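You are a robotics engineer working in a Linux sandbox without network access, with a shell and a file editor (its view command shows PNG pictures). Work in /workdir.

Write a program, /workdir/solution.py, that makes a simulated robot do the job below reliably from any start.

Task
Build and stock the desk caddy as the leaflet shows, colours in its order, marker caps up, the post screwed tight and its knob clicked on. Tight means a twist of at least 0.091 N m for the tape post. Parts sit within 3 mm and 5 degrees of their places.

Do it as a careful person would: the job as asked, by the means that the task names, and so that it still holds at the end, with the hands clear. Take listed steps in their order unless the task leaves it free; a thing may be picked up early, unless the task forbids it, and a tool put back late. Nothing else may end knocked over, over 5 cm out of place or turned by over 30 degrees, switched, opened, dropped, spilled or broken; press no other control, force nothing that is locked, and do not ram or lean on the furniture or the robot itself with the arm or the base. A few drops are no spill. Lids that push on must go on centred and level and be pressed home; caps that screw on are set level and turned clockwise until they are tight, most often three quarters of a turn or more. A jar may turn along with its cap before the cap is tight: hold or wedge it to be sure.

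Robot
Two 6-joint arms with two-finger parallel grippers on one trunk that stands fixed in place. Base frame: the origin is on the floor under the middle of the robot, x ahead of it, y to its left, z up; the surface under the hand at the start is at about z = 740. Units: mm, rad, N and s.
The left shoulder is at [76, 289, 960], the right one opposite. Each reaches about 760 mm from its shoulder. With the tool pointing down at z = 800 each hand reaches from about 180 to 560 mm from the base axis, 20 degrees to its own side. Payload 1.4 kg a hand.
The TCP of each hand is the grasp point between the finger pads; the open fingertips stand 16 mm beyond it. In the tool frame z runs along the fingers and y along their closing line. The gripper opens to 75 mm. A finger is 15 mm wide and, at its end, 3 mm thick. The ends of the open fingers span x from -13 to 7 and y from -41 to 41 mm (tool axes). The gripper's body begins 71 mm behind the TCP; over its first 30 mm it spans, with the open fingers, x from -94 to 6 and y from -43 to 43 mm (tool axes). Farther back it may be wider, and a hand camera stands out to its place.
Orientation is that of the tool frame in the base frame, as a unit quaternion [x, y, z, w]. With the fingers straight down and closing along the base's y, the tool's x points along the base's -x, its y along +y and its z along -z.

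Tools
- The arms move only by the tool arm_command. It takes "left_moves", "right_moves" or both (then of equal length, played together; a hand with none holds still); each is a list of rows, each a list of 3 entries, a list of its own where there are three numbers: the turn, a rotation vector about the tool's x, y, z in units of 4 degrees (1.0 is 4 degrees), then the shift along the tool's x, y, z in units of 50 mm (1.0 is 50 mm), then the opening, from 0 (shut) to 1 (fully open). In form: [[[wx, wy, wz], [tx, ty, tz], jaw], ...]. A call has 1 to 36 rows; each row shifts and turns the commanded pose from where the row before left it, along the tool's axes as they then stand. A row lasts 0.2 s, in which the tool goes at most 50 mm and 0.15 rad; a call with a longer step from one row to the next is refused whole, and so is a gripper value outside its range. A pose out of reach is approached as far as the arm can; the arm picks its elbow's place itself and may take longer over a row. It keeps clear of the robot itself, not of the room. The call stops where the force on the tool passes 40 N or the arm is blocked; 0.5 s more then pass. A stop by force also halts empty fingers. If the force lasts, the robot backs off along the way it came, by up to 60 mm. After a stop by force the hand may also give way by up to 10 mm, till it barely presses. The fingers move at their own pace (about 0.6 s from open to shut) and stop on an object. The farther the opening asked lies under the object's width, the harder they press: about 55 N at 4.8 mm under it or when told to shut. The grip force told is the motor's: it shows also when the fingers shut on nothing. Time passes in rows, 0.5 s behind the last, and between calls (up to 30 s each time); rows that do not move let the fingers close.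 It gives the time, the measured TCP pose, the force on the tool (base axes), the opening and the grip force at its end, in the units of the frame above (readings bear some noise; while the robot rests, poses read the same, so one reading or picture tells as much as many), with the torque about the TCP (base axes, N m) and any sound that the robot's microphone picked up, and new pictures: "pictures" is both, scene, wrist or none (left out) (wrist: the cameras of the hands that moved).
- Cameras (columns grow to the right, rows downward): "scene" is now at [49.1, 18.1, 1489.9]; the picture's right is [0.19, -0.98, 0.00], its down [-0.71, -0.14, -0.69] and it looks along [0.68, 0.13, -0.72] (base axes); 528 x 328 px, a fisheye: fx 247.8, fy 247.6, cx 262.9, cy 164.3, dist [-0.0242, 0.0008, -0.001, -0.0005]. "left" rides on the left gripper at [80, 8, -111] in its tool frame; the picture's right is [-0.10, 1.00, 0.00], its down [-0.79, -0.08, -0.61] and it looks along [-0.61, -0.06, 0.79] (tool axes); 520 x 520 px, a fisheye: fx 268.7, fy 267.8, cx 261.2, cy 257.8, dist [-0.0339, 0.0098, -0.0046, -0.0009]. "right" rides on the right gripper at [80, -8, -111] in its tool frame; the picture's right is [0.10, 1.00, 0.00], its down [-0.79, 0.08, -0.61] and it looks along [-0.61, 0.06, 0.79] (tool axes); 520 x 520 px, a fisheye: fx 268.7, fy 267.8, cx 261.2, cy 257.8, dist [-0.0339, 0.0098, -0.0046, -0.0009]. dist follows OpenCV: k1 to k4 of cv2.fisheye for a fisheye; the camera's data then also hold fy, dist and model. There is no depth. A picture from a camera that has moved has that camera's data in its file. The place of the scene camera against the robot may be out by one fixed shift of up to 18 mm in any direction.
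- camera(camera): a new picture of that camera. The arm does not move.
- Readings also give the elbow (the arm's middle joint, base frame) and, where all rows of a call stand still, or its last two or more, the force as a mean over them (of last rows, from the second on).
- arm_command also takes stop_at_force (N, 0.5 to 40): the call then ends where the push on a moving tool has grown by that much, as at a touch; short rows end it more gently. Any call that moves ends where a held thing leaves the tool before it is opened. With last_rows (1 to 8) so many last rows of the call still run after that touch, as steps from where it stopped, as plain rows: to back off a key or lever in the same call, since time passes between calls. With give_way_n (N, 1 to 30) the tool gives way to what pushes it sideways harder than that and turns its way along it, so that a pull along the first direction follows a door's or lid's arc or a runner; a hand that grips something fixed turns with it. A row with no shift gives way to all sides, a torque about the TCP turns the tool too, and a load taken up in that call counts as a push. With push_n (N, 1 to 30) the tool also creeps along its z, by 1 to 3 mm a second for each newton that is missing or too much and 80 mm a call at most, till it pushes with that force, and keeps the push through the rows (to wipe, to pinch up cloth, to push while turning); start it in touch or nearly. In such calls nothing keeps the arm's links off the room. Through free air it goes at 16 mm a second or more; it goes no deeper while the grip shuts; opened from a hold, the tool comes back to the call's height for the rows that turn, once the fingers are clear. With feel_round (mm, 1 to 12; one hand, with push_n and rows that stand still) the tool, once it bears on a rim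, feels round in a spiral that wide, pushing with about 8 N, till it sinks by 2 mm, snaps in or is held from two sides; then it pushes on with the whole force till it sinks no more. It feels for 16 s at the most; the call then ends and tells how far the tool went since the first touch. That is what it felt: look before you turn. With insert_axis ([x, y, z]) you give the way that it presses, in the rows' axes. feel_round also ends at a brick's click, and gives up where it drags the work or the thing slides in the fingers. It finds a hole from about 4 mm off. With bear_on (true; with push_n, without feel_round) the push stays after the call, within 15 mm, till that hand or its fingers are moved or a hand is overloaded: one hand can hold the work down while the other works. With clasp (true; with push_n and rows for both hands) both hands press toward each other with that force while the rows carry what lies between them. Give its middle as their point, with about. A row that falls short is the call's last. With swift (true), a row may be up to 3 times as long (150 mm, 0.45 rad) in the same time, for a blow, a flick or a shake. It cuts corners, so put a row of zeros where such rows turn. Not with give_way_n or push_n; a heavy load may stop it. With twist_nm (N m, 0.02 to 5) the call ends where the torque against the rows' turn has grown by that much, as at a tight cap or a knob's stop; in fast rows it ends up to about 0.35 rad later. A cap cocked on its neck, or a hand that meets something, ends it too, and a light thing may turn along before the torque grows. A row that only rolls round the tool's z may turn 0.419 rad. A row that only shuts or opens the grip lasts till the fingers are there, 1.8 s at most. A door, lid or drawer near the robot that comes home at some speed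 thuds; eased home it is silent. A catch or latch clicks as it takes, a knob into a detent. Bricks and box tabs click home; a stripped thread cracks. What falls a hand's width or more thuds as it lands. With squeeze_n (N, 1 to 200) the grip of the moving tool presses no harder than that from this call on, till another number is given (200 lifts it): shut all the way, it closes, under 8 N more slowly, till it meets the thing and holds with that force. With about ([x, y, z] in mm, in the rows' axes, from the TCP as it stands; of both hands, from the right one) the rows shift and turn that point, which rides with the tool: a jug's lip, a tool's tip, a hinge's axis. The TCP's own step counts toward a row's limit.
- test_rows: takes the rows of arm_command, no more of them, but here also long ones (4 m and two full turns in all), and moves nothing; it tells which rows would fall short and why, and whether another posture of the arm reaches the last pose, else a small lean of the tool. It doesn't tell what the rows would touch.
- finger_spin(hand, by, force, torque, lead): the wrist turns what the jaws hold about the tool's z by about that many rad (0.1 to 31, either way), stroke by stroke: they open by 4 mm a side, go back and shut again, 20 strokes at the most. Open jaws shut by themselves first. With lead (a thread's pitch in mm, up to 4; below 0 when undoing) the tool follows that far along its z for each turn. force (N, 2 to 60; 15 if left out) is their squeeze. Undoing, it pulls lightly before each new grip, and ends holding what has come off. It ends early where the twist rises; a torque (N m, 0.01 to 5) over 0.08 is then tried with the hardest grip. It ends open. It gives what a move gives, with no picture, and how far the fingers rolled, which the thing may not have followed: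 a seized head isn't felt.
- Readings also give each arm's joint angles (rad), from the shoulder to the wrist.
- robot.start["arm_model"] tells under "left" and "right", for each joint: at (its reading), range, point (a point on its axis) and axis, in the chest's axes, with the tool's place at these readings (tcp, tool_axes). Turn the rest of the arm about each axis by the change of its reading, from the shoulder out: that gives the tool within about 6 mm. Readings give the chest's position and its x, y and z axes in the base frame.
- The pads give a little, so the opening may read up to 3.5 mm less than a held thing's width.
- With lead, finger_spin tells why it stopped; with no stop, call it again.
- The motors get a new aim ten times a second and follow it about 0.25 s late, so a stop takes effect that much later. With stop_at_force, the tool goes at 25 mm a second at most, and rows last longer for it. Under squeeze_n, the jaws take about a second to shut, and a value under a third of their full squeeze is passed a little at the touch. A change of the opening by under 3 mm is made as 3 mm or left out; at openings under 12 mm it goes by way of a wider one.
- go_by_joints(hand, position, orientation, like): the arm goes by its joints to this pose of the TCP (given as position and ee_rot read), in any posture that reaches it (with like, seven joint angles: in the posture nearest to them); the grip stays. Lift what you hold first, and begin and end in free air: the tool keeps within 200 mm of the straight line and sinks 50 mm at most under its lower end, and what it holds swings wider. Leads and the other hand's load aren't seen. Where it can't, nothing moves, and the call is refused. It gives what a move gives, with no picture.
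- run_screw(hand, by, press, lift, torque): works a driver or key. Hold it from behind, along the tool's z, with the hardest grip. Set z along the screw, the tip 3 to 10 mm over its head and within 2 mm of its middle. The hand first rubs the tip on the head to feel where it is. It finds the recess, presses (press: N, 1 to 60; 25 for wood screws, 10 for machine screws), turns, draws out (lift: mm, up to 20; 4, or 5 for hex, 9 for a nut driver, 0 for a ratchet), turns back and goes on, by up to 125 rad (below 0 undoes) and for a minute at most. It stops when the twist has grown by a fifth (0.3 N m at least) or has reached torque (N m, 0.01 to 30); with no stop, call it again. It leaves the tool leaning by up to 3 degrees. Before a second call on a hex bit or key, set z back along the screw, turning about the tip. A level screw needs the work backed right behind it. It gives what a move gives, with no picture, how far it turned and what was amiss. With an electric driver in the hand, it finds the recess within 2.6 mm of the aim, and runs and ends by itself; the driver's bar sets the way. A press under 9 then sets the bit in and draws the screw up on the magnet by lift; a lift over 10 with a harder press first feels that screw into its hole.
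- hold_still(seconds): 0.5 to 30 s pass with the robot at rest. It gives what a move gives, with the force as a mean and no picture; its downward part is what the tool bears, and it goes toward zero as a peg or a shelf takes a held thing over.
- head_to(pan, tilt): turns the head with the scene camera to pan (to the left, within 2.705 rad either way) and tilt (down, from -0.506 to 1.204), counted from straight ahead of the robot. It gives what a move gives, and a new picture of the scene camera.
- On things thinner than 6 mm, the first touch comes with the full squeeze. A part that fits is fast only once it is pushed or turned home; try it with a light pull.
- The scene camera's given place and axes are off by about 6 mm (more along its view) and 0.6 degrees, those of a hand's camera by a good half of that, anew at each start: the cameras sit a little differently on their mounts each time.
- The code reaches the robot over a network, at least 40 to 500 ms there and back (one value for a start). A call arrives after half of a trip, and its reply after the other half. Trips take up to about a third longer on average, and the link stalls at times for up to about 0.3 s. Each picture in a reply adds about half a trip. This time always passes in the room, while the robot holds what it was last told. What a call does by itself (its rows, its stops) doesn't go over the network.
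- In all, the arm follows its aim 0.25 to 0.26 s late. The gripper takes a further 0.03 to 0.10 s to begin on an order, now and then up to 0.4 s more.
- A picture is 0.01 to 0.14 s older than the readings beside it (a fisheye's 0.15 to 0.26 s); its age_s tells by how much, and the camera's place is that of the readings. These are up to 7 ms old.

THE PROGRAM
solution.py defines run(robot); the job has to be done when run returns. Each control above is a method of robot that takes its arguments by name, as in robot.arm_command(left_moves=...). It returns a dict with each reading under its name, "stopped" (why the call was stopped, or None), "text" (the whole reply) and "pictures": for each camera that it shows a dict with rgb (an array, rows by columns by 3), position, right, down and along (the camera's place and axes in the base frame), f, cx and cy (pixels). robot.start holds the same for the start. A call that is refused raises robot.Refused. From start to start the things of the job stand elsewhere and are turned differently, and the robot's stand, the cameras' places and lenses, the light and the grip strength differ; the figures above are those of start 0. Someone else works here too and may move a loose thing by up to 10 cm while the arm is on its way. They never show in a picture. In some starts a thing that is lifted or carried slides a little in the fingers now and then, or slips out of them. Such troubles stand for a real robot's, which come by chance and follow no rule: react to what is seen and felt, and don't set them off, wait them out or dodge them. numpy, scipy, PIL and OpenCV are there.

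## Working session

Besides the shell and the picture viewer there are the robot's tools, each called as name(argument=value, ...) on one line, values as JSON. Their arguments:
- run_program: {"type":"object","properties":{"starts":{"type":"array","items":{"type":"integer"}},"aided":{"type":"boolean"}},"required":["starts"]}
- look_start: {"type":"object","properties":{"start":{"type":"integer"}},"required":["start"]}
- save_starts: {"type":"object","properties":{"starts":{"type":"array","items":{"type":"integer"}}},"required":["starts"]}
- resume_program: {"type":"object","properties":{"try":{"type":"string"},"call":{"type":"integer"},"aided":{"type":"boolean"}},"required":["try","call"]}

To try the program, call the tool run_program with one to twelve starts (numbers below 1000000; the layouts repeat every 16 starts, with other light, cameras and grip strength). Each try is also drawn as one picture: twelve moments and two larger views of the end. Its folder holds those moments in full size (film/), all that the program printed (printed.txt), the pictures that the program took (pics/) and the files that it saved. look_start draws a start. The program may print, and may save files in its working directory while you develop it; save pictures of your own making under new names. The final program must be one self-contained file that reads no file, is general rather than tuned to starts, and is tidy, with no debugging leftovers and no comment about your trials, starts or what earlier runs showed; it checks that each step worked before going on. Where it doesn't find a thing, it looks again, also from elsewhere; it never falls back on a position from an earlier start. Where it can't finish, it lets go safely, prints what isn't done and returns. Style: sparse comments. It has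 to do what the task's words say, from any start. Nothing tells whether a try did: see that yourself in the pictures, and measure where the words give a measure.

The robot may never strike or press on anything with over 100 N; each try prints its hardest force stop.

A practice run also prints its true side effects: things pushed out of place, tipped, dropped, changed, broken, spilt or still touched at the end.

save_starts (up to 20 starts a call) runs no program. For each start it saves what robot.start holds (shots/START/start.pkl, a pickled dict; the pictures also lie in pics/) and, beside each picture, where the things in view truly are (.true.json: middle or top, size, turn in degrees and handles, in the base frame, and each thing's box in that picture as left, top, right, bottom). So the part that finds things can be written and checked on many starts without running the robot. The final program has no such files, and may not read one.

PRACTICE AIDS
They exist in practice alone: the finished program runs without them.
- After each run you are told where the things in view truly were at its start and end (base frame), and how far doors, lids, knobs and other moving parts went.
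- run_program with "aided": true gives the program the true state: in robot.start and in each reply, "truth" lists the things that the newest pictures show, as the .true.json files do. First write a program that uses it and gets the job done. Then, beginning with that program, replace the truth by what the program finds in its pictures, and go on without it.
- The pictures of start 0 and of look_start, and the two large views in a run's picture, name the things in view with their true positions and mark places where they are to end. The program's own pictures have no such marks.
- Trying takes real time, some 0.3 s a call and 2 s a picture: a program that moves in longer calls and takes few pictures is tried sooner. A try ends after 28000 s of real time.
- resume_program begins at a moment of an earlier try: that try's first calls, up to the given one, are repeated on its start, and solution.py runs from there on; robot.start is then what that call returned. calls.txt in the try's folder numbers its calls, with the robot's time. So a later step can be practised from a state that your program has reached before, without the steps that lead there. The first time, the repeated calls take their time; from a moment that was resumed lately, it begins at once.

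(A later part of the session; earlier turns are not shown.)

View /workdir/tmp/a.png

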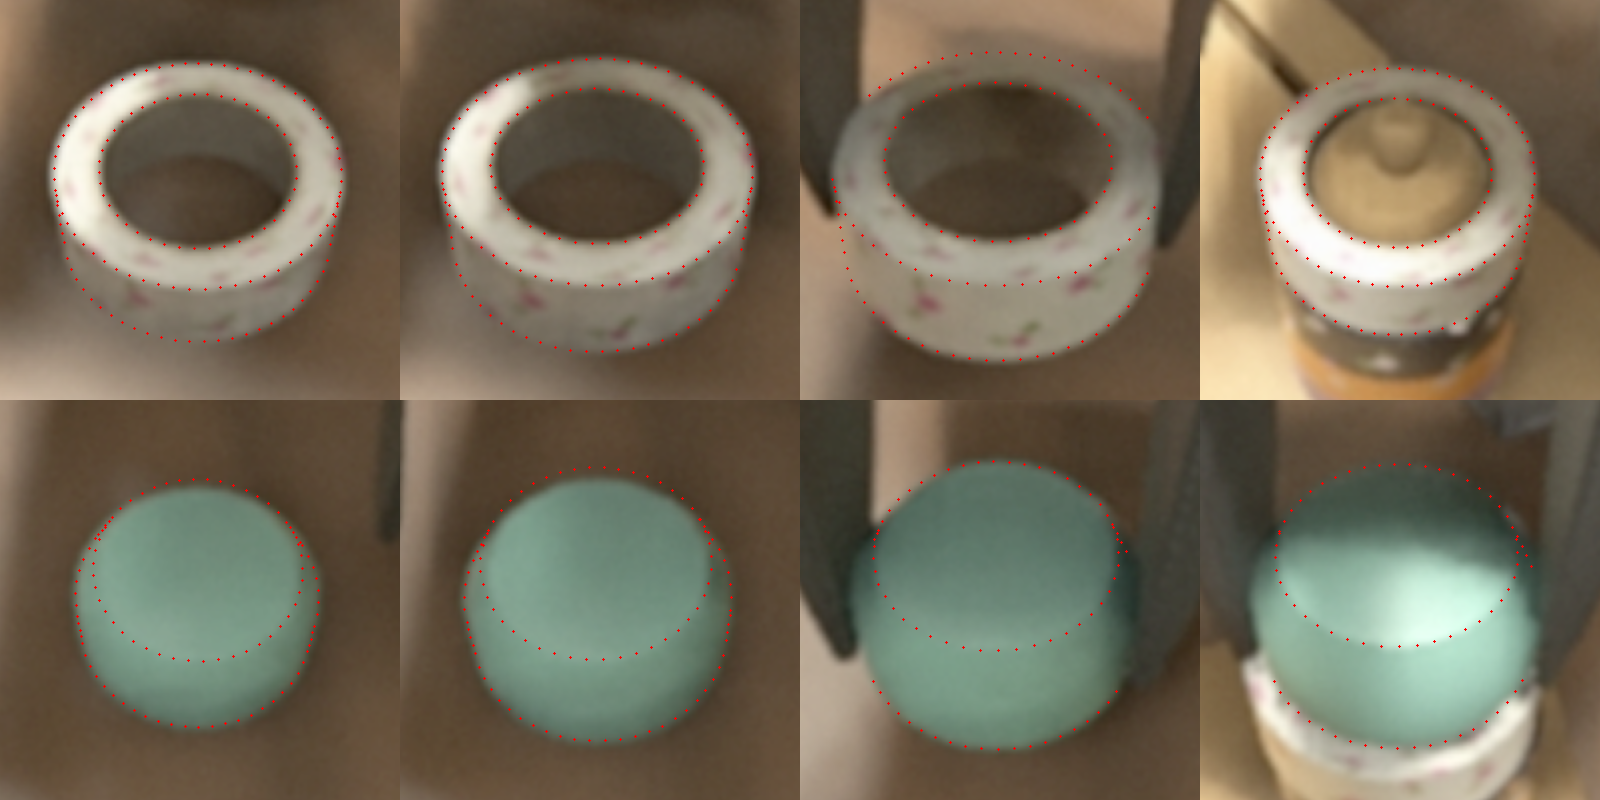

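```bash
cd /workdir; ls; ls dev dev/src; wc -l dev/src/*.py; cat solution.py; cat dev/lib.py
```

```text
dev
pics
runs
shots
solution.py
start0
tmp
dev:
__pycache__
ba.py
dv.py
explib.py
f1.py
f2.py
fing.py
fitshape.py
k2.py
k3.py
k4.py
kfit.py
kin.py
kp.py
lib.py
m1.py
m2.py
m3.py
m4.py
m5.py
m6.py
old
old_geom.py
ov.py
plot.py
run16.sh
sc.py
sc2.py
sc3.py
sc4.py
shp.py
src
st.py
t1.py
t2.py
t3.py
t4.py
t5.py
t6.py
util.py
z.py

dev/src:
a_geom.py
b_parts.py
c_kin.py
d_picture.py
e_world.py
f_arm.py
g_search.py
h_plan.py
i_rig.py
j_lookout.py
k_handler.py
l_job.py
  271 dev/src/a_geom.py
  161 dev/src/b_parts.py
   66 dev/src/c_kin.py
  120 dev/src/d_picture.py
  269 dev/src/e_world.py
  146 dev/src/f_arm.py
  126 dev/src/g_search.py
  195 dev/src/h_plan.py
  149 dev/src/i_rig.py
  125 dev/src/j_lookout.py
  220 dev/src/k_handler.py
   69 dev/src/l_job.py
 1917 total
import sys; sys.path.insert(0,'/workdir/dev')
from lib import *
def run(robot):
    job,first=begin(robot,'/workdir/runs/026_start14/ck_0170.pkl')
    post=job.things('post')[0]; base=job.base; arm=job.arms[0]
    job.line(arm,shifted(arm.pose(),40*Z))
    for i,colour in enumerate(ROLL_COLOURS):
        job.install(Step('roll',colour,Site(base,flat(STUD_X,0,BASE_TOP+15*i),(65.2-15*i,)),job.straight_in)); checkpoint(job,colour)
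    arm,site=job.fetch(job.things('knob'),Site(base,flat(STUD_X,0,78.7),(10,)),GRASPS['knob']); checkpoint(job,'knob held')
    job.approach(arm,site,frame(15*Z)); checkpoint(job,'over')
    job.enter(arm,site,10); job.descend(arm,site,3); job.report(arm,site,'down'); job.look(arm); job.report(arm,site,'seen'); job.site=site; checkpoint(job,'on')
    q=arm.q.copy()
    for F in (3,6,9,12,15,18,21,24,28):
        job.play(arm,arm.rows([arm.pressing(q,F)]*3)); job.report(arm,site,'press %d'%F); note(job.robot.last['text'].split('head pan')[1],arm.torque*100)
    job.relax(arm); job.check_seat(arm,site)
import sys,glob,pickle,time,os
sys.path.insert(0,'/workdir/dev')
for _f in sorted(glob.glob('/workdir/dev/src/*.py')): exec(compile(open(_f).read(),_f,'exec'))
from PIL import Image
np.set_printoptions(precision=2,suppress=True,linewidth=200)
def save(im,path): Image.fromarray(np.clip(np.asarray(im),0,255).astype(np.uint8)).save(path)
def tile(ims,n):
    ims=list(ims); h=max(i.shape[0] for i in ims); w=max(i.shape[1] for i in ims)
    ims=[np.pad(i,((0,h-i.shape[0]),(0,w-i.shape[1]),(0,0))) for i in ims]
    while len(ims)%n: ims.append(ims[0]*0)
    return np.vstack([np.hstack(ims[i:i+n]) for i in range(0,len(ims),n)])
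def survey_log(s): return pickle.load(open(glob.glob(f'/workdir/runs/01[01]_start{s}')[0]+'/log.pkl','rb'))
def draw(world,pic,bodies=None,k=2,gam=0.7,box=None,col=(255,0,0)):
    im=cv2.resize((255*(pic.rgb/255.)**gam).astype(np.uint8),None,fx=k,fy=k,interpolation=cv2.INTER_CUBIC)
    if bodies is None:
        bodies=world.present()+[f for a in world.arms if a.camera is pic.camera for f in a.fingers]
    for o in (world.outlines(pic,bodies) if bodies else []):
        for u in (o.uv+.5)*k-.5: cv2.circle(im,(int(round(u[0])),int(round(u[1]))),1 if k>3 else 0,col,-1)
    if box is not None: im=im[max(0,int(box[1]*k)):int(box[3]*k),max(0,int(box[0]*k)):int(box[2]*k)]
    return np.ascontiguousarray(np.rot90(im,2)) if pic.rgb.shape[0]==520 else im
def truth_of(r):
    T={}
    for t in r.get('truth',[]): T.setdefault(t['name'],[]).append(t)
    return T
def tpose(ts,z=740):
    c=np.mean([t['centre'] for t in ts],0); return flat(c[0],c[1],z,ts[0]['yaw']*DEG)
# ---- dev harness
LOG={'f':None,'n':0,'calls':0}
def note(*a):
    if LOG['f']: print('[%d]'%LOG['calls'],*[fmt(x) for x in a],file=LOG['f'],flush=True)
def fmt(x):
    if isinstance(x,Match): return '<e%.2f c%.2f s%.2f n%d%s>'%(x.edges,x.colour,x.share,x.count,'' if x.fits else ' NO')
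    if isinstance(x,(float,np.floating)): return '%.2f'%x
    if isinstance(x,np.ndarray): return '('+' '.join('%.1f'%v for v in x.ravel())+')'
    return x
WATCH=set()
def record(job,tool,r):
    with open('stiff.pkl','ab') as f:
        for a in job.arms: pickle.dump((LOG['calls'],tool,a.side,joints_for(a.side,a.command)[0],joints_for(a.side,read_pose(r,a.name))[0],r[a.name+'_force'],r[a.name+'_wrist_torque'],r.get(a.name+'_mean force'),r['stopped']),f)
def odd(tool,r):
    new=[k for k in r if not k.startswith(('left','right','chest','head')) and k not in('stopped','text','clock','pictures','truth')]
    if new: note('ODD',{k:r[k] for k in new})
    for t in r.get('truth',[]):
        if t['name'] in WATCH: note('TRUTH',t)
    if r['stopped']: note('STOPPED',r['stopped'])
def snap(job,pic):
    if LOG['f']:
        ok,png=cv2.imencode('.png',pic.rgb)
        d=dict(f=pic.focus[0],fy=pic.focus[1],cx=pic.middle[0],cy=pic.middle[1],dist=pic.distortion)
        pickle.dump((job.world,pic.camera,d,png),open('ov/%04d.pkl'%LOG['calls'],'wb'))
def unsnap(run,call,start='*'):
    w,cam,d,png=pickle.load(open(glob.glob(f'/workdir/runs/{run:03d}_start{start}/ov/{call:04d}.pkl')[0],'rb'))
    d['rgb']=cv2.imdecode(png,1); return w,Picture(d,cam)
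def show(job,pic):
    if LOG['f']:
        cv2.imwrite('ov/%04d.jpg'%LOG['calls'],draw(job.world,pic,k=2)[...,::-1],[cv2.IMWRITE_JPEG_QUALITY,92])
class Counted:
    def __init__(s,robot): s.r=robot; s.start=robot.start; s.Refused=robot.Refused; s.last=robot.start
    def __getattr__(s,n):
        def f(**k):
            LOG['calls']+=1; s.last=getattr(s.r,n)(**k); return s.last
        return f
def checkpoint(job,tag):
    r,job.robot=job.robot,None; pickle.dump((LOG['calls'],tag,job),open('ck_%04d.pkl'%LOG['calls'],'wb')); job.robot=r; note('=== checkpoint',tag)
def begin(robot,ck=None):
    LOG['f']=open('log.txt','w'); LOG['calls']=0; os.makedirs('ov',exist_ok=True); robot=Counted(robot)
    if ck is None: return Job(robot),0
    LOG['calls'],tag,job=pickle.load(open(ck,'rb')); job.robot=robot; return job,tag
```

```bash
cd /workdir/dev/src; cat a_geom.py b_parts.py c_kin.py
```

```text
"""Builds and stocks the desk caddy. Units: mm, rad, N."""
from collections import namedtuple
from functools import cache, cached_property, partial
from itertools import permutations, product

import cv2
import numpy as np
from scipy.linalg import block_diag
from scipy.spatial import ConvexHull, cKDTree
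from scipy.spatial.transform import Rotation

# ---------------------------------------------------------------- geometry

X, Y, Z = np.eye(3)
DEG = np.pi / 180


def rot(axis, angle):
    return cv2.Rodrigues(np.asarray(axis, float) * angle)[0]


def rotvec(R):
    return Rotation.from_matrix(R).as_rotvec()


def frame(p=(0, 0, 0), R=None):
    T = np.eye(4)
    T[:3, 3] = p
    if R is not None:
        T[:3, :3] = R
    return T


def flat(x, y, z, yaw=0.0):
    return frame((x, y, z), rot(Z, yaw))


def inverse(T):
    out = np.array(T)
    out[..., :3, :3] = np.swapaxes(T[..., :3, :3], -1, -2)
    out[..., :3, 3:] = -out[..., :3, :3] @ T[..., :3, 3:]
    return out


def apply(T, P):
    """Points moved by one frame, or by each of several."""
    return np.asarray(P, float) @ np.swapaxes(T[..., :3, :3], -1, -2) + (T[:3, 3] if T.ndim == 2 else T[..., None, :3, 3])


def motion(v):
    """The rigid motion with shift v[:3] and rotation vector v[3:]."""
    return frame(v[:3], rot(v[3:], 1.0))


def twist(T):
    return np.r_[T[:3, 3], rotvec(T[:3, :3])]


def adjoint(T):
    """Turns a small motion in the frame's own axes into one about the origin."""
    R = T[:3, :3]
    return np.block([[R, np.cross(T[:3, 3], R.T).T], [np.zeros((3, 3)), R]])


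def shifted(T, d):
    out = np.array(T)
    out[..., :3, 3] += d
    return out


def turned(T, w, about):
    R = rot(w, 1.0)
    return frame(about + R @ (T[:3, 3] - about), R @ T[:3, :3])


def blend(A, B, t):
    w = rotvec(A[:3, :3].T @ B[:3, :3])
    return frame(A[:3, 3] + t * (B[:3, 3] - A[:3, 3]), A[:3, :3] @ rot(w, t))


def yaw_of(T):
    return np.arctan2(T[1, 0], T[0, 0])


def wrap(a, period=2 * np.pi):
    return (a + period / 2) % period - period / 2


def norm(v):
    return np.linalg.norm(v, axis=-1)


def unit(v):
    v = np.asarray(v, float)
    return v / np.maximum(norm(v), 1e-9)[..., None]


def angle_between(a, b):
    return np.arccos(np.clip(unit(a) @ unit(b), -1, 1))


def corners(lo, hi):
    return np.array(list(product(*zip(lo, hi))), float)


def grid(*axes):
    return np.array(list(product(*axes)), float)


def rectangle(lo, hi):
    return [(lo[0], lo[1]), (hi[0], lo[1]), (hi[0], hi[1]), (lo[0], hi[1])]


def spokes(n):
    a = np.arange(n) * 2 * np.pi / n
    return np.c_[np.cos(a), np.sin(a), 0 * a]


def rod(a, b, radius):
    """Points round the two ends of a cylinder."""
    u = unit(np.cross(np.subtract(b, a), (0.3, 0.5, 0.8)))
    rim = radius * spokes(10)[:, :2] @ [u, unit(np.cross(np.subtract(b, a), u))]
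    return np.r_[a + rim, b + rim]


class Solid:
    """A convex body."""

    def __init__(self, points):
        hull = ConvexHull(points)
        self.points = np.asarray(points, float)[hull.vertices]
        self.facets = hull.points[hull.simplices]
        planes = np.unique(hull.equations.round(4), axis=0)
        self.normals, self.offsets = planes[:, :3], planes[:, 3]
        self.centre = (self.points.min(0) + self.points.max(0)) / 2
        self.radius = norm(self.points - self.centre).max()

    def distance(self, P):
        """A lower bound of the distance of points, negative inside."""
        return (P @ self.normals.T + self.offsets).max(-1)

    def hides(self, eye, P, grow):
        a = self.normals @ eye + self.offsets - grow
        d = (P - eye) @ self.normals.T
        t = -a / np.where(np.abs(d) < 1e-9, 1e-9, d)
        enter = np.where(d < 0, t, 0).max(-1)
        leave = np.where(d >= 0, t, 1).min(-1)
        return enter < np.minimum(leave, 1)

    def skin(self, step):
        """Points all over the surface, about a step apart."""
        P = [self.points]
        for facet in self.facets:
            n = int(norm(facet - np.roll(facet, 1, 0)).max() / step * 2) + 1
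            w = np.argwhere(np.add.outer(range(n + 1), range(n + 1)) <= n) / n
            P.append(facet[0] + w @ (facet[1:] - facet[0]))
        P = np.concatenate(P)
        first = np.unique(np.round(P / step), axis=0, return_index=True)[1]
        return P[np.union1d(first, np.arange(len(self.points)))]

    @cached_property
    def coat(self):
        return self.skin(9.0)


class Shape:
    """A part as its sharp edges, its curved faces, spots of its colour and the convex bodies that fill it."""

    def __init__(self):
        self.edges, self.creases = np.zeros((2, 0, 4, 3))
        self.curved = np.zeros((0, 4))
        self.spots = np.zeros((0, 2, 3))
        self.solids = []

    def line(self, a, b, n1, n2, step=2.5):
        a, b = np.asarray(a, float), np.asarray(b, float)
        n = max(1, int(norm(b - a) / step))
        rows = np.tile(np.array([a, unit(b - a), n1, n2], float), (n, 1, 1))
        rows[:, 0] += np.outer((np.arange(n) + 0.5) / n, b - a)
        self.edges = np.concatenate([self.edges, rows])
        return self

    def prism(self, outline, lo, hi, axes=(X, Y, Z), hole=False):
        """Edges of a counter-clockwise outline in the first two axes, drawn out along the third."""
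        u, v, w = axes
        P = np.array([a * u + b * v for a, b in outline])
        out = [np.cross(unit(b - a), np.cross(u, v)) for a, b in zip(P, np.roll(P, -1, 0))]
        for i, (a, b) in enumerate(zip(P, np.roll(P, -1, 0))):
            self.line(a + hi * w, b + hi * w, w, -out[i] if hole else out[i])
            if not hole:
                self.line(a + lo * w, b + lo * w, -w, out[i])
                if out[i] @ out[i - 1] < 0.8:
                    self.line(a + lo * w, a + hi * w, out[i], out[i - 1])
        return self

    def fill(self, points):
        self.solids.append(Solid(points))
        return self

    def box(self, lo, hi):
        return self.prism(rectangle(lo, hi), lo[2], hi[2]).fill(corners(lo, hi))

    def circle(self, radius, z, up, x=0.0, hole=False):
        out = spokes(max(12, int(3 * radius)))
        rows = np.stack([radius * out + (x, 0, z), np.cross(Z, out), 0 * out + up * Z, -out if hole else out], 1)
        self.edges = np.concatenate([self.edges, rows])
        return self

    def lathe(self, profile, x=0.0):
        """A convex round body from its rising profile of radius and height."""
        profile = np.array(profile, float)
        slopes = np.divide(*np.diff(profile, axis=0).T)
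        for a, b, slope in zip(profile, profile[1:], slopes):
            n = max(1, int(norm(b - a) / 2.2))
            self.curved = np.r_[self.curved, [(x, *(a + t * (b - a)), slope) for t in (np.arange(n) + 0.5) / n]]
        for (r, z), below, above in zip(profile[1:], slopes, slopes[1:]):
            out = spokes(int(3 * r))
            self.creases = np.r_[self.creases, np.stack([r * out + (x, 0, z), np.cross(Z, out), out - below * Z, out - above * Z], 1)]
        return self.fill(np.concatenate([r * spokes(16) + (x, 0, z) for r, z in profile]))

    def cylinder(self, radius, lo, hi):
        return self.lathe([(radius, lo), (radius, hi)]).circle(radius, lo, -1).circle(radius, hi, 1)

    def paint(self, P, normals):
        self.spots = np.concatenate([self.spots, np.stack([P, 0 * P + normals], 1)])
        return self

    def silhouette(self, eye):
        """Points and directions where the round faces turn away from an eye."""
        facing = np.einsum("nkj,nj->nk", self.creases[:, 2:], eye - self.creases[:, 0])
        x, r, z, slope = self.curved.T
        cosine = (r + slope * (eye[2] - z)) / np.hypot(eye[0] - x, eye[1])
        rows = [self.creases[facing.prod(1) < 0, :2]]
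        for side in (-1, 1):
            angle = np.arctan2(eye[1], eye[0] - x) + side * np.arccos(np.clip(cosine, -1, 1))
            out = np.c_[np.cos(angle), np.sin(angle), 0 * x]
            rows.append(np.stack([r[:, None] * out + np.c_[x, 0 * x, z], unit(slope[:, None] * out + Z)], 1)[np.abs(cosine) < 1])
        return np.concatenate(rows)

    def contour(self, eye):
        """Points and directions of the outlines that face an eye."""
        facing = np.einsum("nkj,nj->nk", self.edges[:, 2:], unit(eye - self.edges[:, 0]))
        return np.r_[self.edges[facing.max(1) > 0.03, :2], self.silhouette(eye)].swapaxes(0, 1)

    def upper_edges(self, up):
        """Short stretches of the outlines that show from all sides above."""
        sharp = self.edges[(self.edges[:, 2:] @ up).max(1) > 0.6, :2]
        return np.cumsum(sharp if len(sharp) > 20 or len(self.curved) < 6 else np.r_[sharp, self.silhouette(1e4 * up + X)], 1)

    def facing_spots(self, eye):
        return self.spots[(unit(eye - self.spots[:, 0]) * self.spots[:, 1]).sum(1) > 0.25, 0]

    @cached_property
    def points(self):
        return np.concatenate([solid.points for solid in self.solids])

    @cached_property
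    def skin(self):
        return np.concatenate([solid.skin(6.0) for solid in self.solids])

    @cached_property
    def centre(self):
        return (self.points.min(0) + self.points.max(0)) / 2

    @cached_property
    def radius(self):
        return norm(self.points - self.centre).max()

    @cached_property
    def step(self):
        return np.clip(self.radius / 16, 3.5, 10)
# ---------------------------------------------------------------- parts

TABLE = 740.0
BASE_TOP, GROOVE_FLOOR, GROOVE_X, GROOVE_Y, STUD_X = 13.5, 7.5, -37.3, 25.0, 106.5
WALL_TOP, SLOTS = 56.8, (-81.7, -52.6, -23.6, 81.7)
HOLES = (-32.0, 0.0, 32.0)
RACK_FLOOR, LONG_RACK, CROSS_RACK, MARKER_RACK = 4.0, (-21, 21), (-57, -19, 19, 57), (-46, 0, 46)
POST_RADIUS, POST_LENGTH, POST_FOOT, KNOB_RADIUS = 13.2, 67.0, 1.8, 18.7
ROLL_HEIGHT = 15.0
LEAFLET_SIZE, LEAFLET_LEAN = (427.0, 304.0), 29.5 * DEG
ROLL_COLOURS = ("purple", "orange", "black", "white")
MEMO_COLOURS = ("yellow", "pink")
MARKER_COLOURS = ("red", "blue", "green")
UPRIGHT = (X, Z, -Y)
FULL_OPENING = 75.0
CAMERA_SOLIDS = [Solid(corners((70, -22, -134), (104, 22, -99))), Solid(rod((-15, 0, -116), (85, 0, -116), 12))]


def base_shape():
    shape = Shape().box((-141, -48, 0), (141, 48, BASE_TOP))
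    for y in (-GROOVE_Y, GROOVE_Y):
        shape.prism(rectangle((GROOVE_X - 94.1, y - 3.1), (GROOVE_X + 94.1, y + 3.1)), 0, BASE_TOP, hole=True)
    shape.lathe([(3, BASE_TOP), (3, 23), (0.8, 26)], STUD_X)
    return shape.paint(grid(np.linspace(-132, 132, 12), (-40, -10, 10, 40), [BASE_TOP]), Z)


def long_wall_shape():
    outline, top = [(-93.5, 0), (93.5, 0), (93.5, WALL_TOP)], WALL_TOP
    for x in SLOTS[::-1]:
        outline += [(x + 4.5, top), (x + 3, top - 1.5), (x + 3, 31.6), (x - 3, 31.6), (x - 3, top - 1.5), (x - 4.5, top)]
    shape = Shape().prism(outline + [(-93.5, top)], -2.5, 2.5, UPRIGHT).fill(corners((-93.5, -2.5, 0), (93.5, 2.5, 31.6)))
    for a, b in zip((-96.5,) + SLOTS, SLOTS + (96.5,)):
        shape.fill(corners((a + 3, -2.5, 30), (b - 3, 2.5, top)))
    for side in (-1, 1):
        shape.paint(grid((-88, -67, -38, -8, 15, 40, 67, 88), [2.5 * side], (22, 45)), side * Y)
    return shape.paint(grid((-67, -38, -8, 15, 40, 67), [0], [top]), Z)


def cross_wall_shape():
    arch = [(39 * np.cos(a), 51.4 + 14.4 * np.sin(a)) for a in np.linspace(0, np.pi, 19)]
    outline = [(-39, 0)]
    for x in (-GROOVE_Y, GROOVE_Y):
        outline += [(x - 3.05, 0), (x - 3.05, 26), (x + 3.05, 26), (x + 3.05, 0)]
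    shape = Shape().prism(outline + [(39, 0)] + arch, -2.5, 2.5, UPRIGHT)
    shape.fill([(x, y, z) for x, z in arch[::2] + [(-39, 26), (39, 26)] for y in (-2.5, 2.5)])
    for a, b in ((-39, -28.05), (-21.95, 21.95), (28.05, 39)):
        shape.fill(corners((a, -2.5, 0), (b, 2.5, 28)))
    for side in (-1, 1):
        shape.paint(grid((-30, -10, 10, 30), [2.5 * side], (36, 52)), side * Y)
    return shape.paint(np.array([(x, 0, z) for x, z in arch[5:14:2]]), Z)


def rack_shape(x, y, z, grooves=(), reach=0.0):
    shape = Shape().box((-x, -y, 0), (x, y, z))
    for at in grooves:
        shape.prism(rectangle((-reach, at - 3), (reach, at + 3)), 0, z, hole=True)
    top = np.r_[grid(np.linspace(5 - x, x - 5, 6), (5 - y, y - 5), [z]), grid((5 - x, x - 5), np.linspace(5 - y, y - 5, 5), [z])]
    return shape.paint(top, Z)


def plate_shape():
    shape = Shape().box((-49.5, -27.7, 6.3), (49.5, 27.7, 16)).fill(corners((-46, -20, 0), (46, 20, 7)))
    for x in HOLES:
        shape.circle(7.2, 16, 1, x, hole=True)
    return shape.paint(np.r_[grid((-43, -21, 0, 21, 43), (-21, 21), [16]), grid((-16, 16), [0], [16])], Z)


def post_shape():
    r, h = POST_RADIUS, POST_LENGTH
    shape = Shape().lathe([(r - 0.5, POST_FOOT), (r, POST_FOOT + 0.5), (r, h - 3), (r - 2.3, h)]).fill(rod(0 * Z, 3 * Z, 6))
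    shape.circle(r - 0.5, POST_FOOT, -1).circle(r - 2.3, h, 1)
    shape.lathe([(3.9, h), (3.9, h + 9), (2.9, h + 10.2)]).circle(2.9, h + 10.2, 1)
    for z in (8, 24, 40, 54):
        shape.paint(r * spokes(10) + z * Z, spokes(10))
    return shape


def knob_shape():
    r = KNOB_RADIUS
    shape = Shape().lathe([(r - 2, 0), (r, 2), (r, 11.5), (15.4, 20)]).circle(r - 2, 0, -1).circle(15.4, 20, 1)
    return shape.paint(9 * spokes(8) + 20 * Z, Z).paint(r * spokes(8) + 8 * Z, spokes(8))


def roll_shape():
    shape = Shape().cylinder(21, 0, ROLL_HEIGHT).circle(14.4, ROLL_HEIGHT, 1, hole=True)
    return shape.paint(18.8 * spokes(16) + ROLL_HEIGHT * Z, Z).paint(21 * spokes(16) + 7.5 * Z, spokes(16))


def memo_shape():
    shape = Shape().box((-10.35, -20.8, 0), (10.35, 20.8, 77.8)).paint(grid((-5, 5), (-15, 0, 15), [77.8]), Z)
    for side in (-1, 1):
        shape.paint(grid([10.35 * side], (-14, 14), (10, 40, 68)), side * X)
        shape.paint(grid([0], [20.8 * side], (10, 40, 68)), side * Y)
    return shape


def marker_shape():
    shape = Shape().lathe([(5.5, 0), (6.7, 1.5), (6.7, 82)]).lathe([(7, 82), (7, 120), (5.5, 122.5)])
    for z in (60, 92, 102, 112):
        shape.paint(7 * spokes(10) + z * Z, spokes(10))
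    return shape


def leaflet_shape():
    (w, h), (across, up, out) = LEAFLET_SIZE, LEAFLET_PLANE[:3, :3].T
    shape = Shape().prism(rectangle((-w / 2, 0), (w / 2, h)), -0.1, 0, (across, up, out))
    shape.fill(apply(LEAFLET_PLANE, corners((-w / 2, 0, -3), (w / 2, h, 0))))
    return shape.paint(apply(LEAFLET_PLANE, grid(np.linspace(5 - w / 2, w / 2 - 5, 9), np.linspace(5, h - 5, 6), [0])), out)


def finger_shape(side):
    """One finger of the shut hand, in the tool's axes."""
    inner, outer = [(5.3, 0, 16), (7, 0, -2), (6.4, 3.4, -53)], [(6.2, 2.7, 16), (6.2, 7.6, -11.4), (6.5, 22.7, -48.6)]
    back = [(-3.2, 0, 16), (-15.4, 0, 3.3), (-37.3, 1.5, -21.2)]
    inner, outer, back = (np.array(P, float) * (1, side, 1) for P in (inner, outer, back))
    shape = Shape()
    for P, normal in ((outer, side * Y), (back, -side * Y), (inner, -side * Y)):
        for a, b in zip(P, P[1:]):
            shape.line(a, b, normal, normal if P is back else X)
    shape.line(inner[0], outer[0], X, X, 1.0)
    shape.fill(np.r_[inner[:2], outer[:2], back[:2], np.array([(-3.2, 2.7, 16), (7, 0, -11), (-28, 0, -11), (-28, 6, -11)]) * (1, side, 1)])
    root = [(7, 0, -2), (6.2, 7.6, -11.4), (-28, 0, -11), (-28, 6, -11), (6.5, 4, -60), (6.5, 25, -60), (6.5, 22.7, -48.6), (-70, 4, -60),
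            (-62, 25, -60), (-60, 3, -47), (-60, 12, -47)]
    shape.fill(np.array(root) * (1, side, 1))
    return shape.fill(corners((-96, 3 * side, -72), (5, 26 * side, -55)))


def palm_shape():
    shape = Shape().fill(corners((-96, -44, -84), (7, 44, -61))).fill(rod((-44, 0, -80), (-44, 0, -200), 32))
    shape.solids += CAMERA_SOLIDS
    return shape.fill(corners((-96, -18, -104), (-70, 18, -80)))


LEAFLET_PLANE = frame(R=rot(Y, LEAFLET_LEAN) @ np.array([-Y, Z, -X]).T)
SHAPES = {
    "base": base_shape(), "long wall": long_wall_shape(), "cross wall": cross_wall_shape(), "plate": plate_shape(),
    "post": post_shape(), "knob": knob_shape(), "roll": roll_shape(), "memo": memo_shape(), "marker": marker_shape(),
    "long rack": rack_shape(103, 38, 15.3, LONG_RACK, 94), "cross rack": rack_shape(48.2, 74.2, 15, CROSS_RACK, 39.5),
    "marker rack": rack_shape(69.5, 21.8, 34.3),
    "leaflet": leaflet_shape(), "left finger": finger_shape(-1), "right finger": finger_shape(1), "palm": palm_shape(),
}


def resting(kind, up, period):
    """The pose of a part that rests on the table at the origin with one of its axes up, and the turns to try."""
    shape = SHAPES[kind]
    R = np.eye(3) if up[2] > 0.5 else rot(X, np.pi) if up[2] < -0.5 else rot(np.cross(up, Z), np.pi / 2)
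    place = -R @ shape.centre * (1, 1, 0) + (TABLE - (shape.points @ R[2]).min()) * Z
    return frame(place, R), np.arange(0, period + 1e-6, (6 if shape.radius > 80 else 12) * DEG)


USUAL_RESTS = {
    "leaflet": [(frame((0, 0, TABLE)), np.arange(-30, 31, 5) * DEG)], "base": [resting("base", Z, 2 * np.pi)],
    "post": [resting("post", X, 2 * np.pi), resting("post", Z, 0)], "knob": [resting("knob", Z, 0)], "roll": [resting("roll", Z, 0)],
    **{kind: [resting(kind, Z, np.pi)] for kind in ("long rack", "cross rack", "marker rack", "plate", "memo")},
}
OTHER_RESTS = {
    "long wall": [resting("long wall", up, 2 * np.pi) for up in (Y, -Y)], "cross wall": [resting("cross wall", Y, 2 * np.pi)],
    "plate": [resting("plate", -Z, np.pi), resting("plate", Y, 2 * np.pi)], "marker": [resting("marker", X, 2 * np.pi)],
    "knob": [resting("knob", X, 2 * np.pi)], "roll": [resting("roll", X, np.pi)], "memo": [resting("memo", up, np.pi) for up in (X, Y)],
}
# ---------------------------------------------------------------- arm geometry

DOWN = np.diag([-1.0, 1.0, -1.0])
JOINT_LOW = np.array([-2.583, -1.536, 0.035, -1.536, 0.035, -2.059])
JOINT_HIGH = np.array([3.019, 2.059, 3.054, 1.536, 3.107, 2.059])
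UPPER_ARM, FOREARM, WRIST_LINK, HAND = 264.0, np.array([-60.0, 0, 245]), 74.0, np.array([44.0, 0, 166.3])
FULL_STRETCH = UPPER_ARM + norm(FOREARM)


def spin(axis, angles):
    """Rotations about a base axis (0, 1 or 2), for any number of angles."""
    R = np.zeros(np.shape(angles) + (3, 3))
    i, j = (axis + 1) % 3, (axis + 2) % 3
    R[..., axis, axis] = 1
    R[..., i, i] = R[..., j, j] = np.cos(angles)
    R[..., j, i] = np.sin(angles)
    R[..., i, j] = -R[..., j, i]
    return R


def shoulder(side):
    return np.array([60.0, 300.0 * side, 960.0])


def linkage(side, q):
    """The tool's pose, and a point and the direction of each joint's axis; side is 1 on the left, -1 on the right."""
    R1 = spin(2, -side * q[..., 0])
    R2 = R1 @ spin(1, q[..., 1])
    R3 = R2 @ spin(1, q[..., 2])
    R4 = R3 @ spin(1, q[..., 3])
    R5 = R4 @ spin(0, -side * q[..., 4])
    R = R5 @ spin(1, q[..., 5]) @ spin(0, side * np.pi / 2)
    steps = [0 * R1[..., 0] + shoulder(side), 20 * R1[..., 0], UPPER_ARM * R2[..., 2], R3 @ FOREARM, WRIST_LINK * R4[..., 2]]
    points = np.cumsum(np.stack(steps + [0 * steps[0]], -2), -2)
    axes = np.stack([-side * R1[..., 2], R1[..., 1], R1[..., 1], R1[..., 1], -side * R4[..., 0], R5[..., 1]], -2)
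    T = np.zeros(R.shape[:-2] + (4, 4))
    T[..., :3, :3], T[..., :3, 3], T[..., 3, 3] = R, points[..., 5, :] + R @ HAND, 1
    return T, points, axes


def joints_for(side, T):
    """The joint angles for a pose of the tool, and how much farther the arm could stretch."""
    R = T[..., :3, :3]
    x, y, z = np.moveaxis(T[..., :3, 3] - R @ HAND - shoulder(side), -1, 0)
    heading = np.arctan2(y, x)
    M = spin(2, -heading) @ R
    pitch = np.arctan2(M[..., 0, 2], M[..., 2, 2]) % (2 * np.pi)
    q5 = np.arccos(np.clip(-side * M[..., 1, 2], -1, 1))
    N = spin(0, side * q5) @ spin(1, -pitch) @ M @ spin(0, -side * np.pi / 2)
    out, up = np.hypot(x, y) - 20 - WRIST_LINK * np.sin(pitch), z - WRIST_LINK * np.cos(pitch)
    span, fore = np.hypot(out, up), norm(FOREARM)
    bend = np.arccos(np.clip((span ** 2 - UPPER_ARM ** 2 - fore ** 2) / (2 * UPPER_ARM * fore), -1, 1))
    q2 = np.arctan2(out, up) - np.arctan2(fore * np.sin(bend), UPPER_ARM + fore * np.cos(bend))
    q3 = bend + np.arctan2(-FOREARM[0], FOREARM[2])
    q = np.stack([-side * heading, q2, q3, pitch - q2 - q3, q5, np.arctan2(N[..., 0, 2], N[..., 0, 0])], -1)
    return q, FULL_STRETCH - span


def joint_loads(side, q):
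    """Rough torques of the arm's own weight, in N m."""
    T, P, axes = linkage(side, q)
    centres = [(P[..., 1, :] + P[..., 2, :]) / 2, (P[..., 2, :] + P[..., 3, :]) / 2, (P[..., 3, :] + P[..., 4, :]) / 2,
               P[..., 4, :], P[..., 4, :] + T[..., :3, :3] @ (5, 0, 70)]
    levers = axes[..., 1:2] * X - axes[..., :1] * Y
    return sum(0.00981 * mass * ((centre[..., None, :] - P) * levers).sum(-1) * (np.arange(6) < i + 2)
               for i, (centre, mass) in enumerate(zip(centres, (1.3, 1.0, 0.45, 0.4, 0.7))))
```

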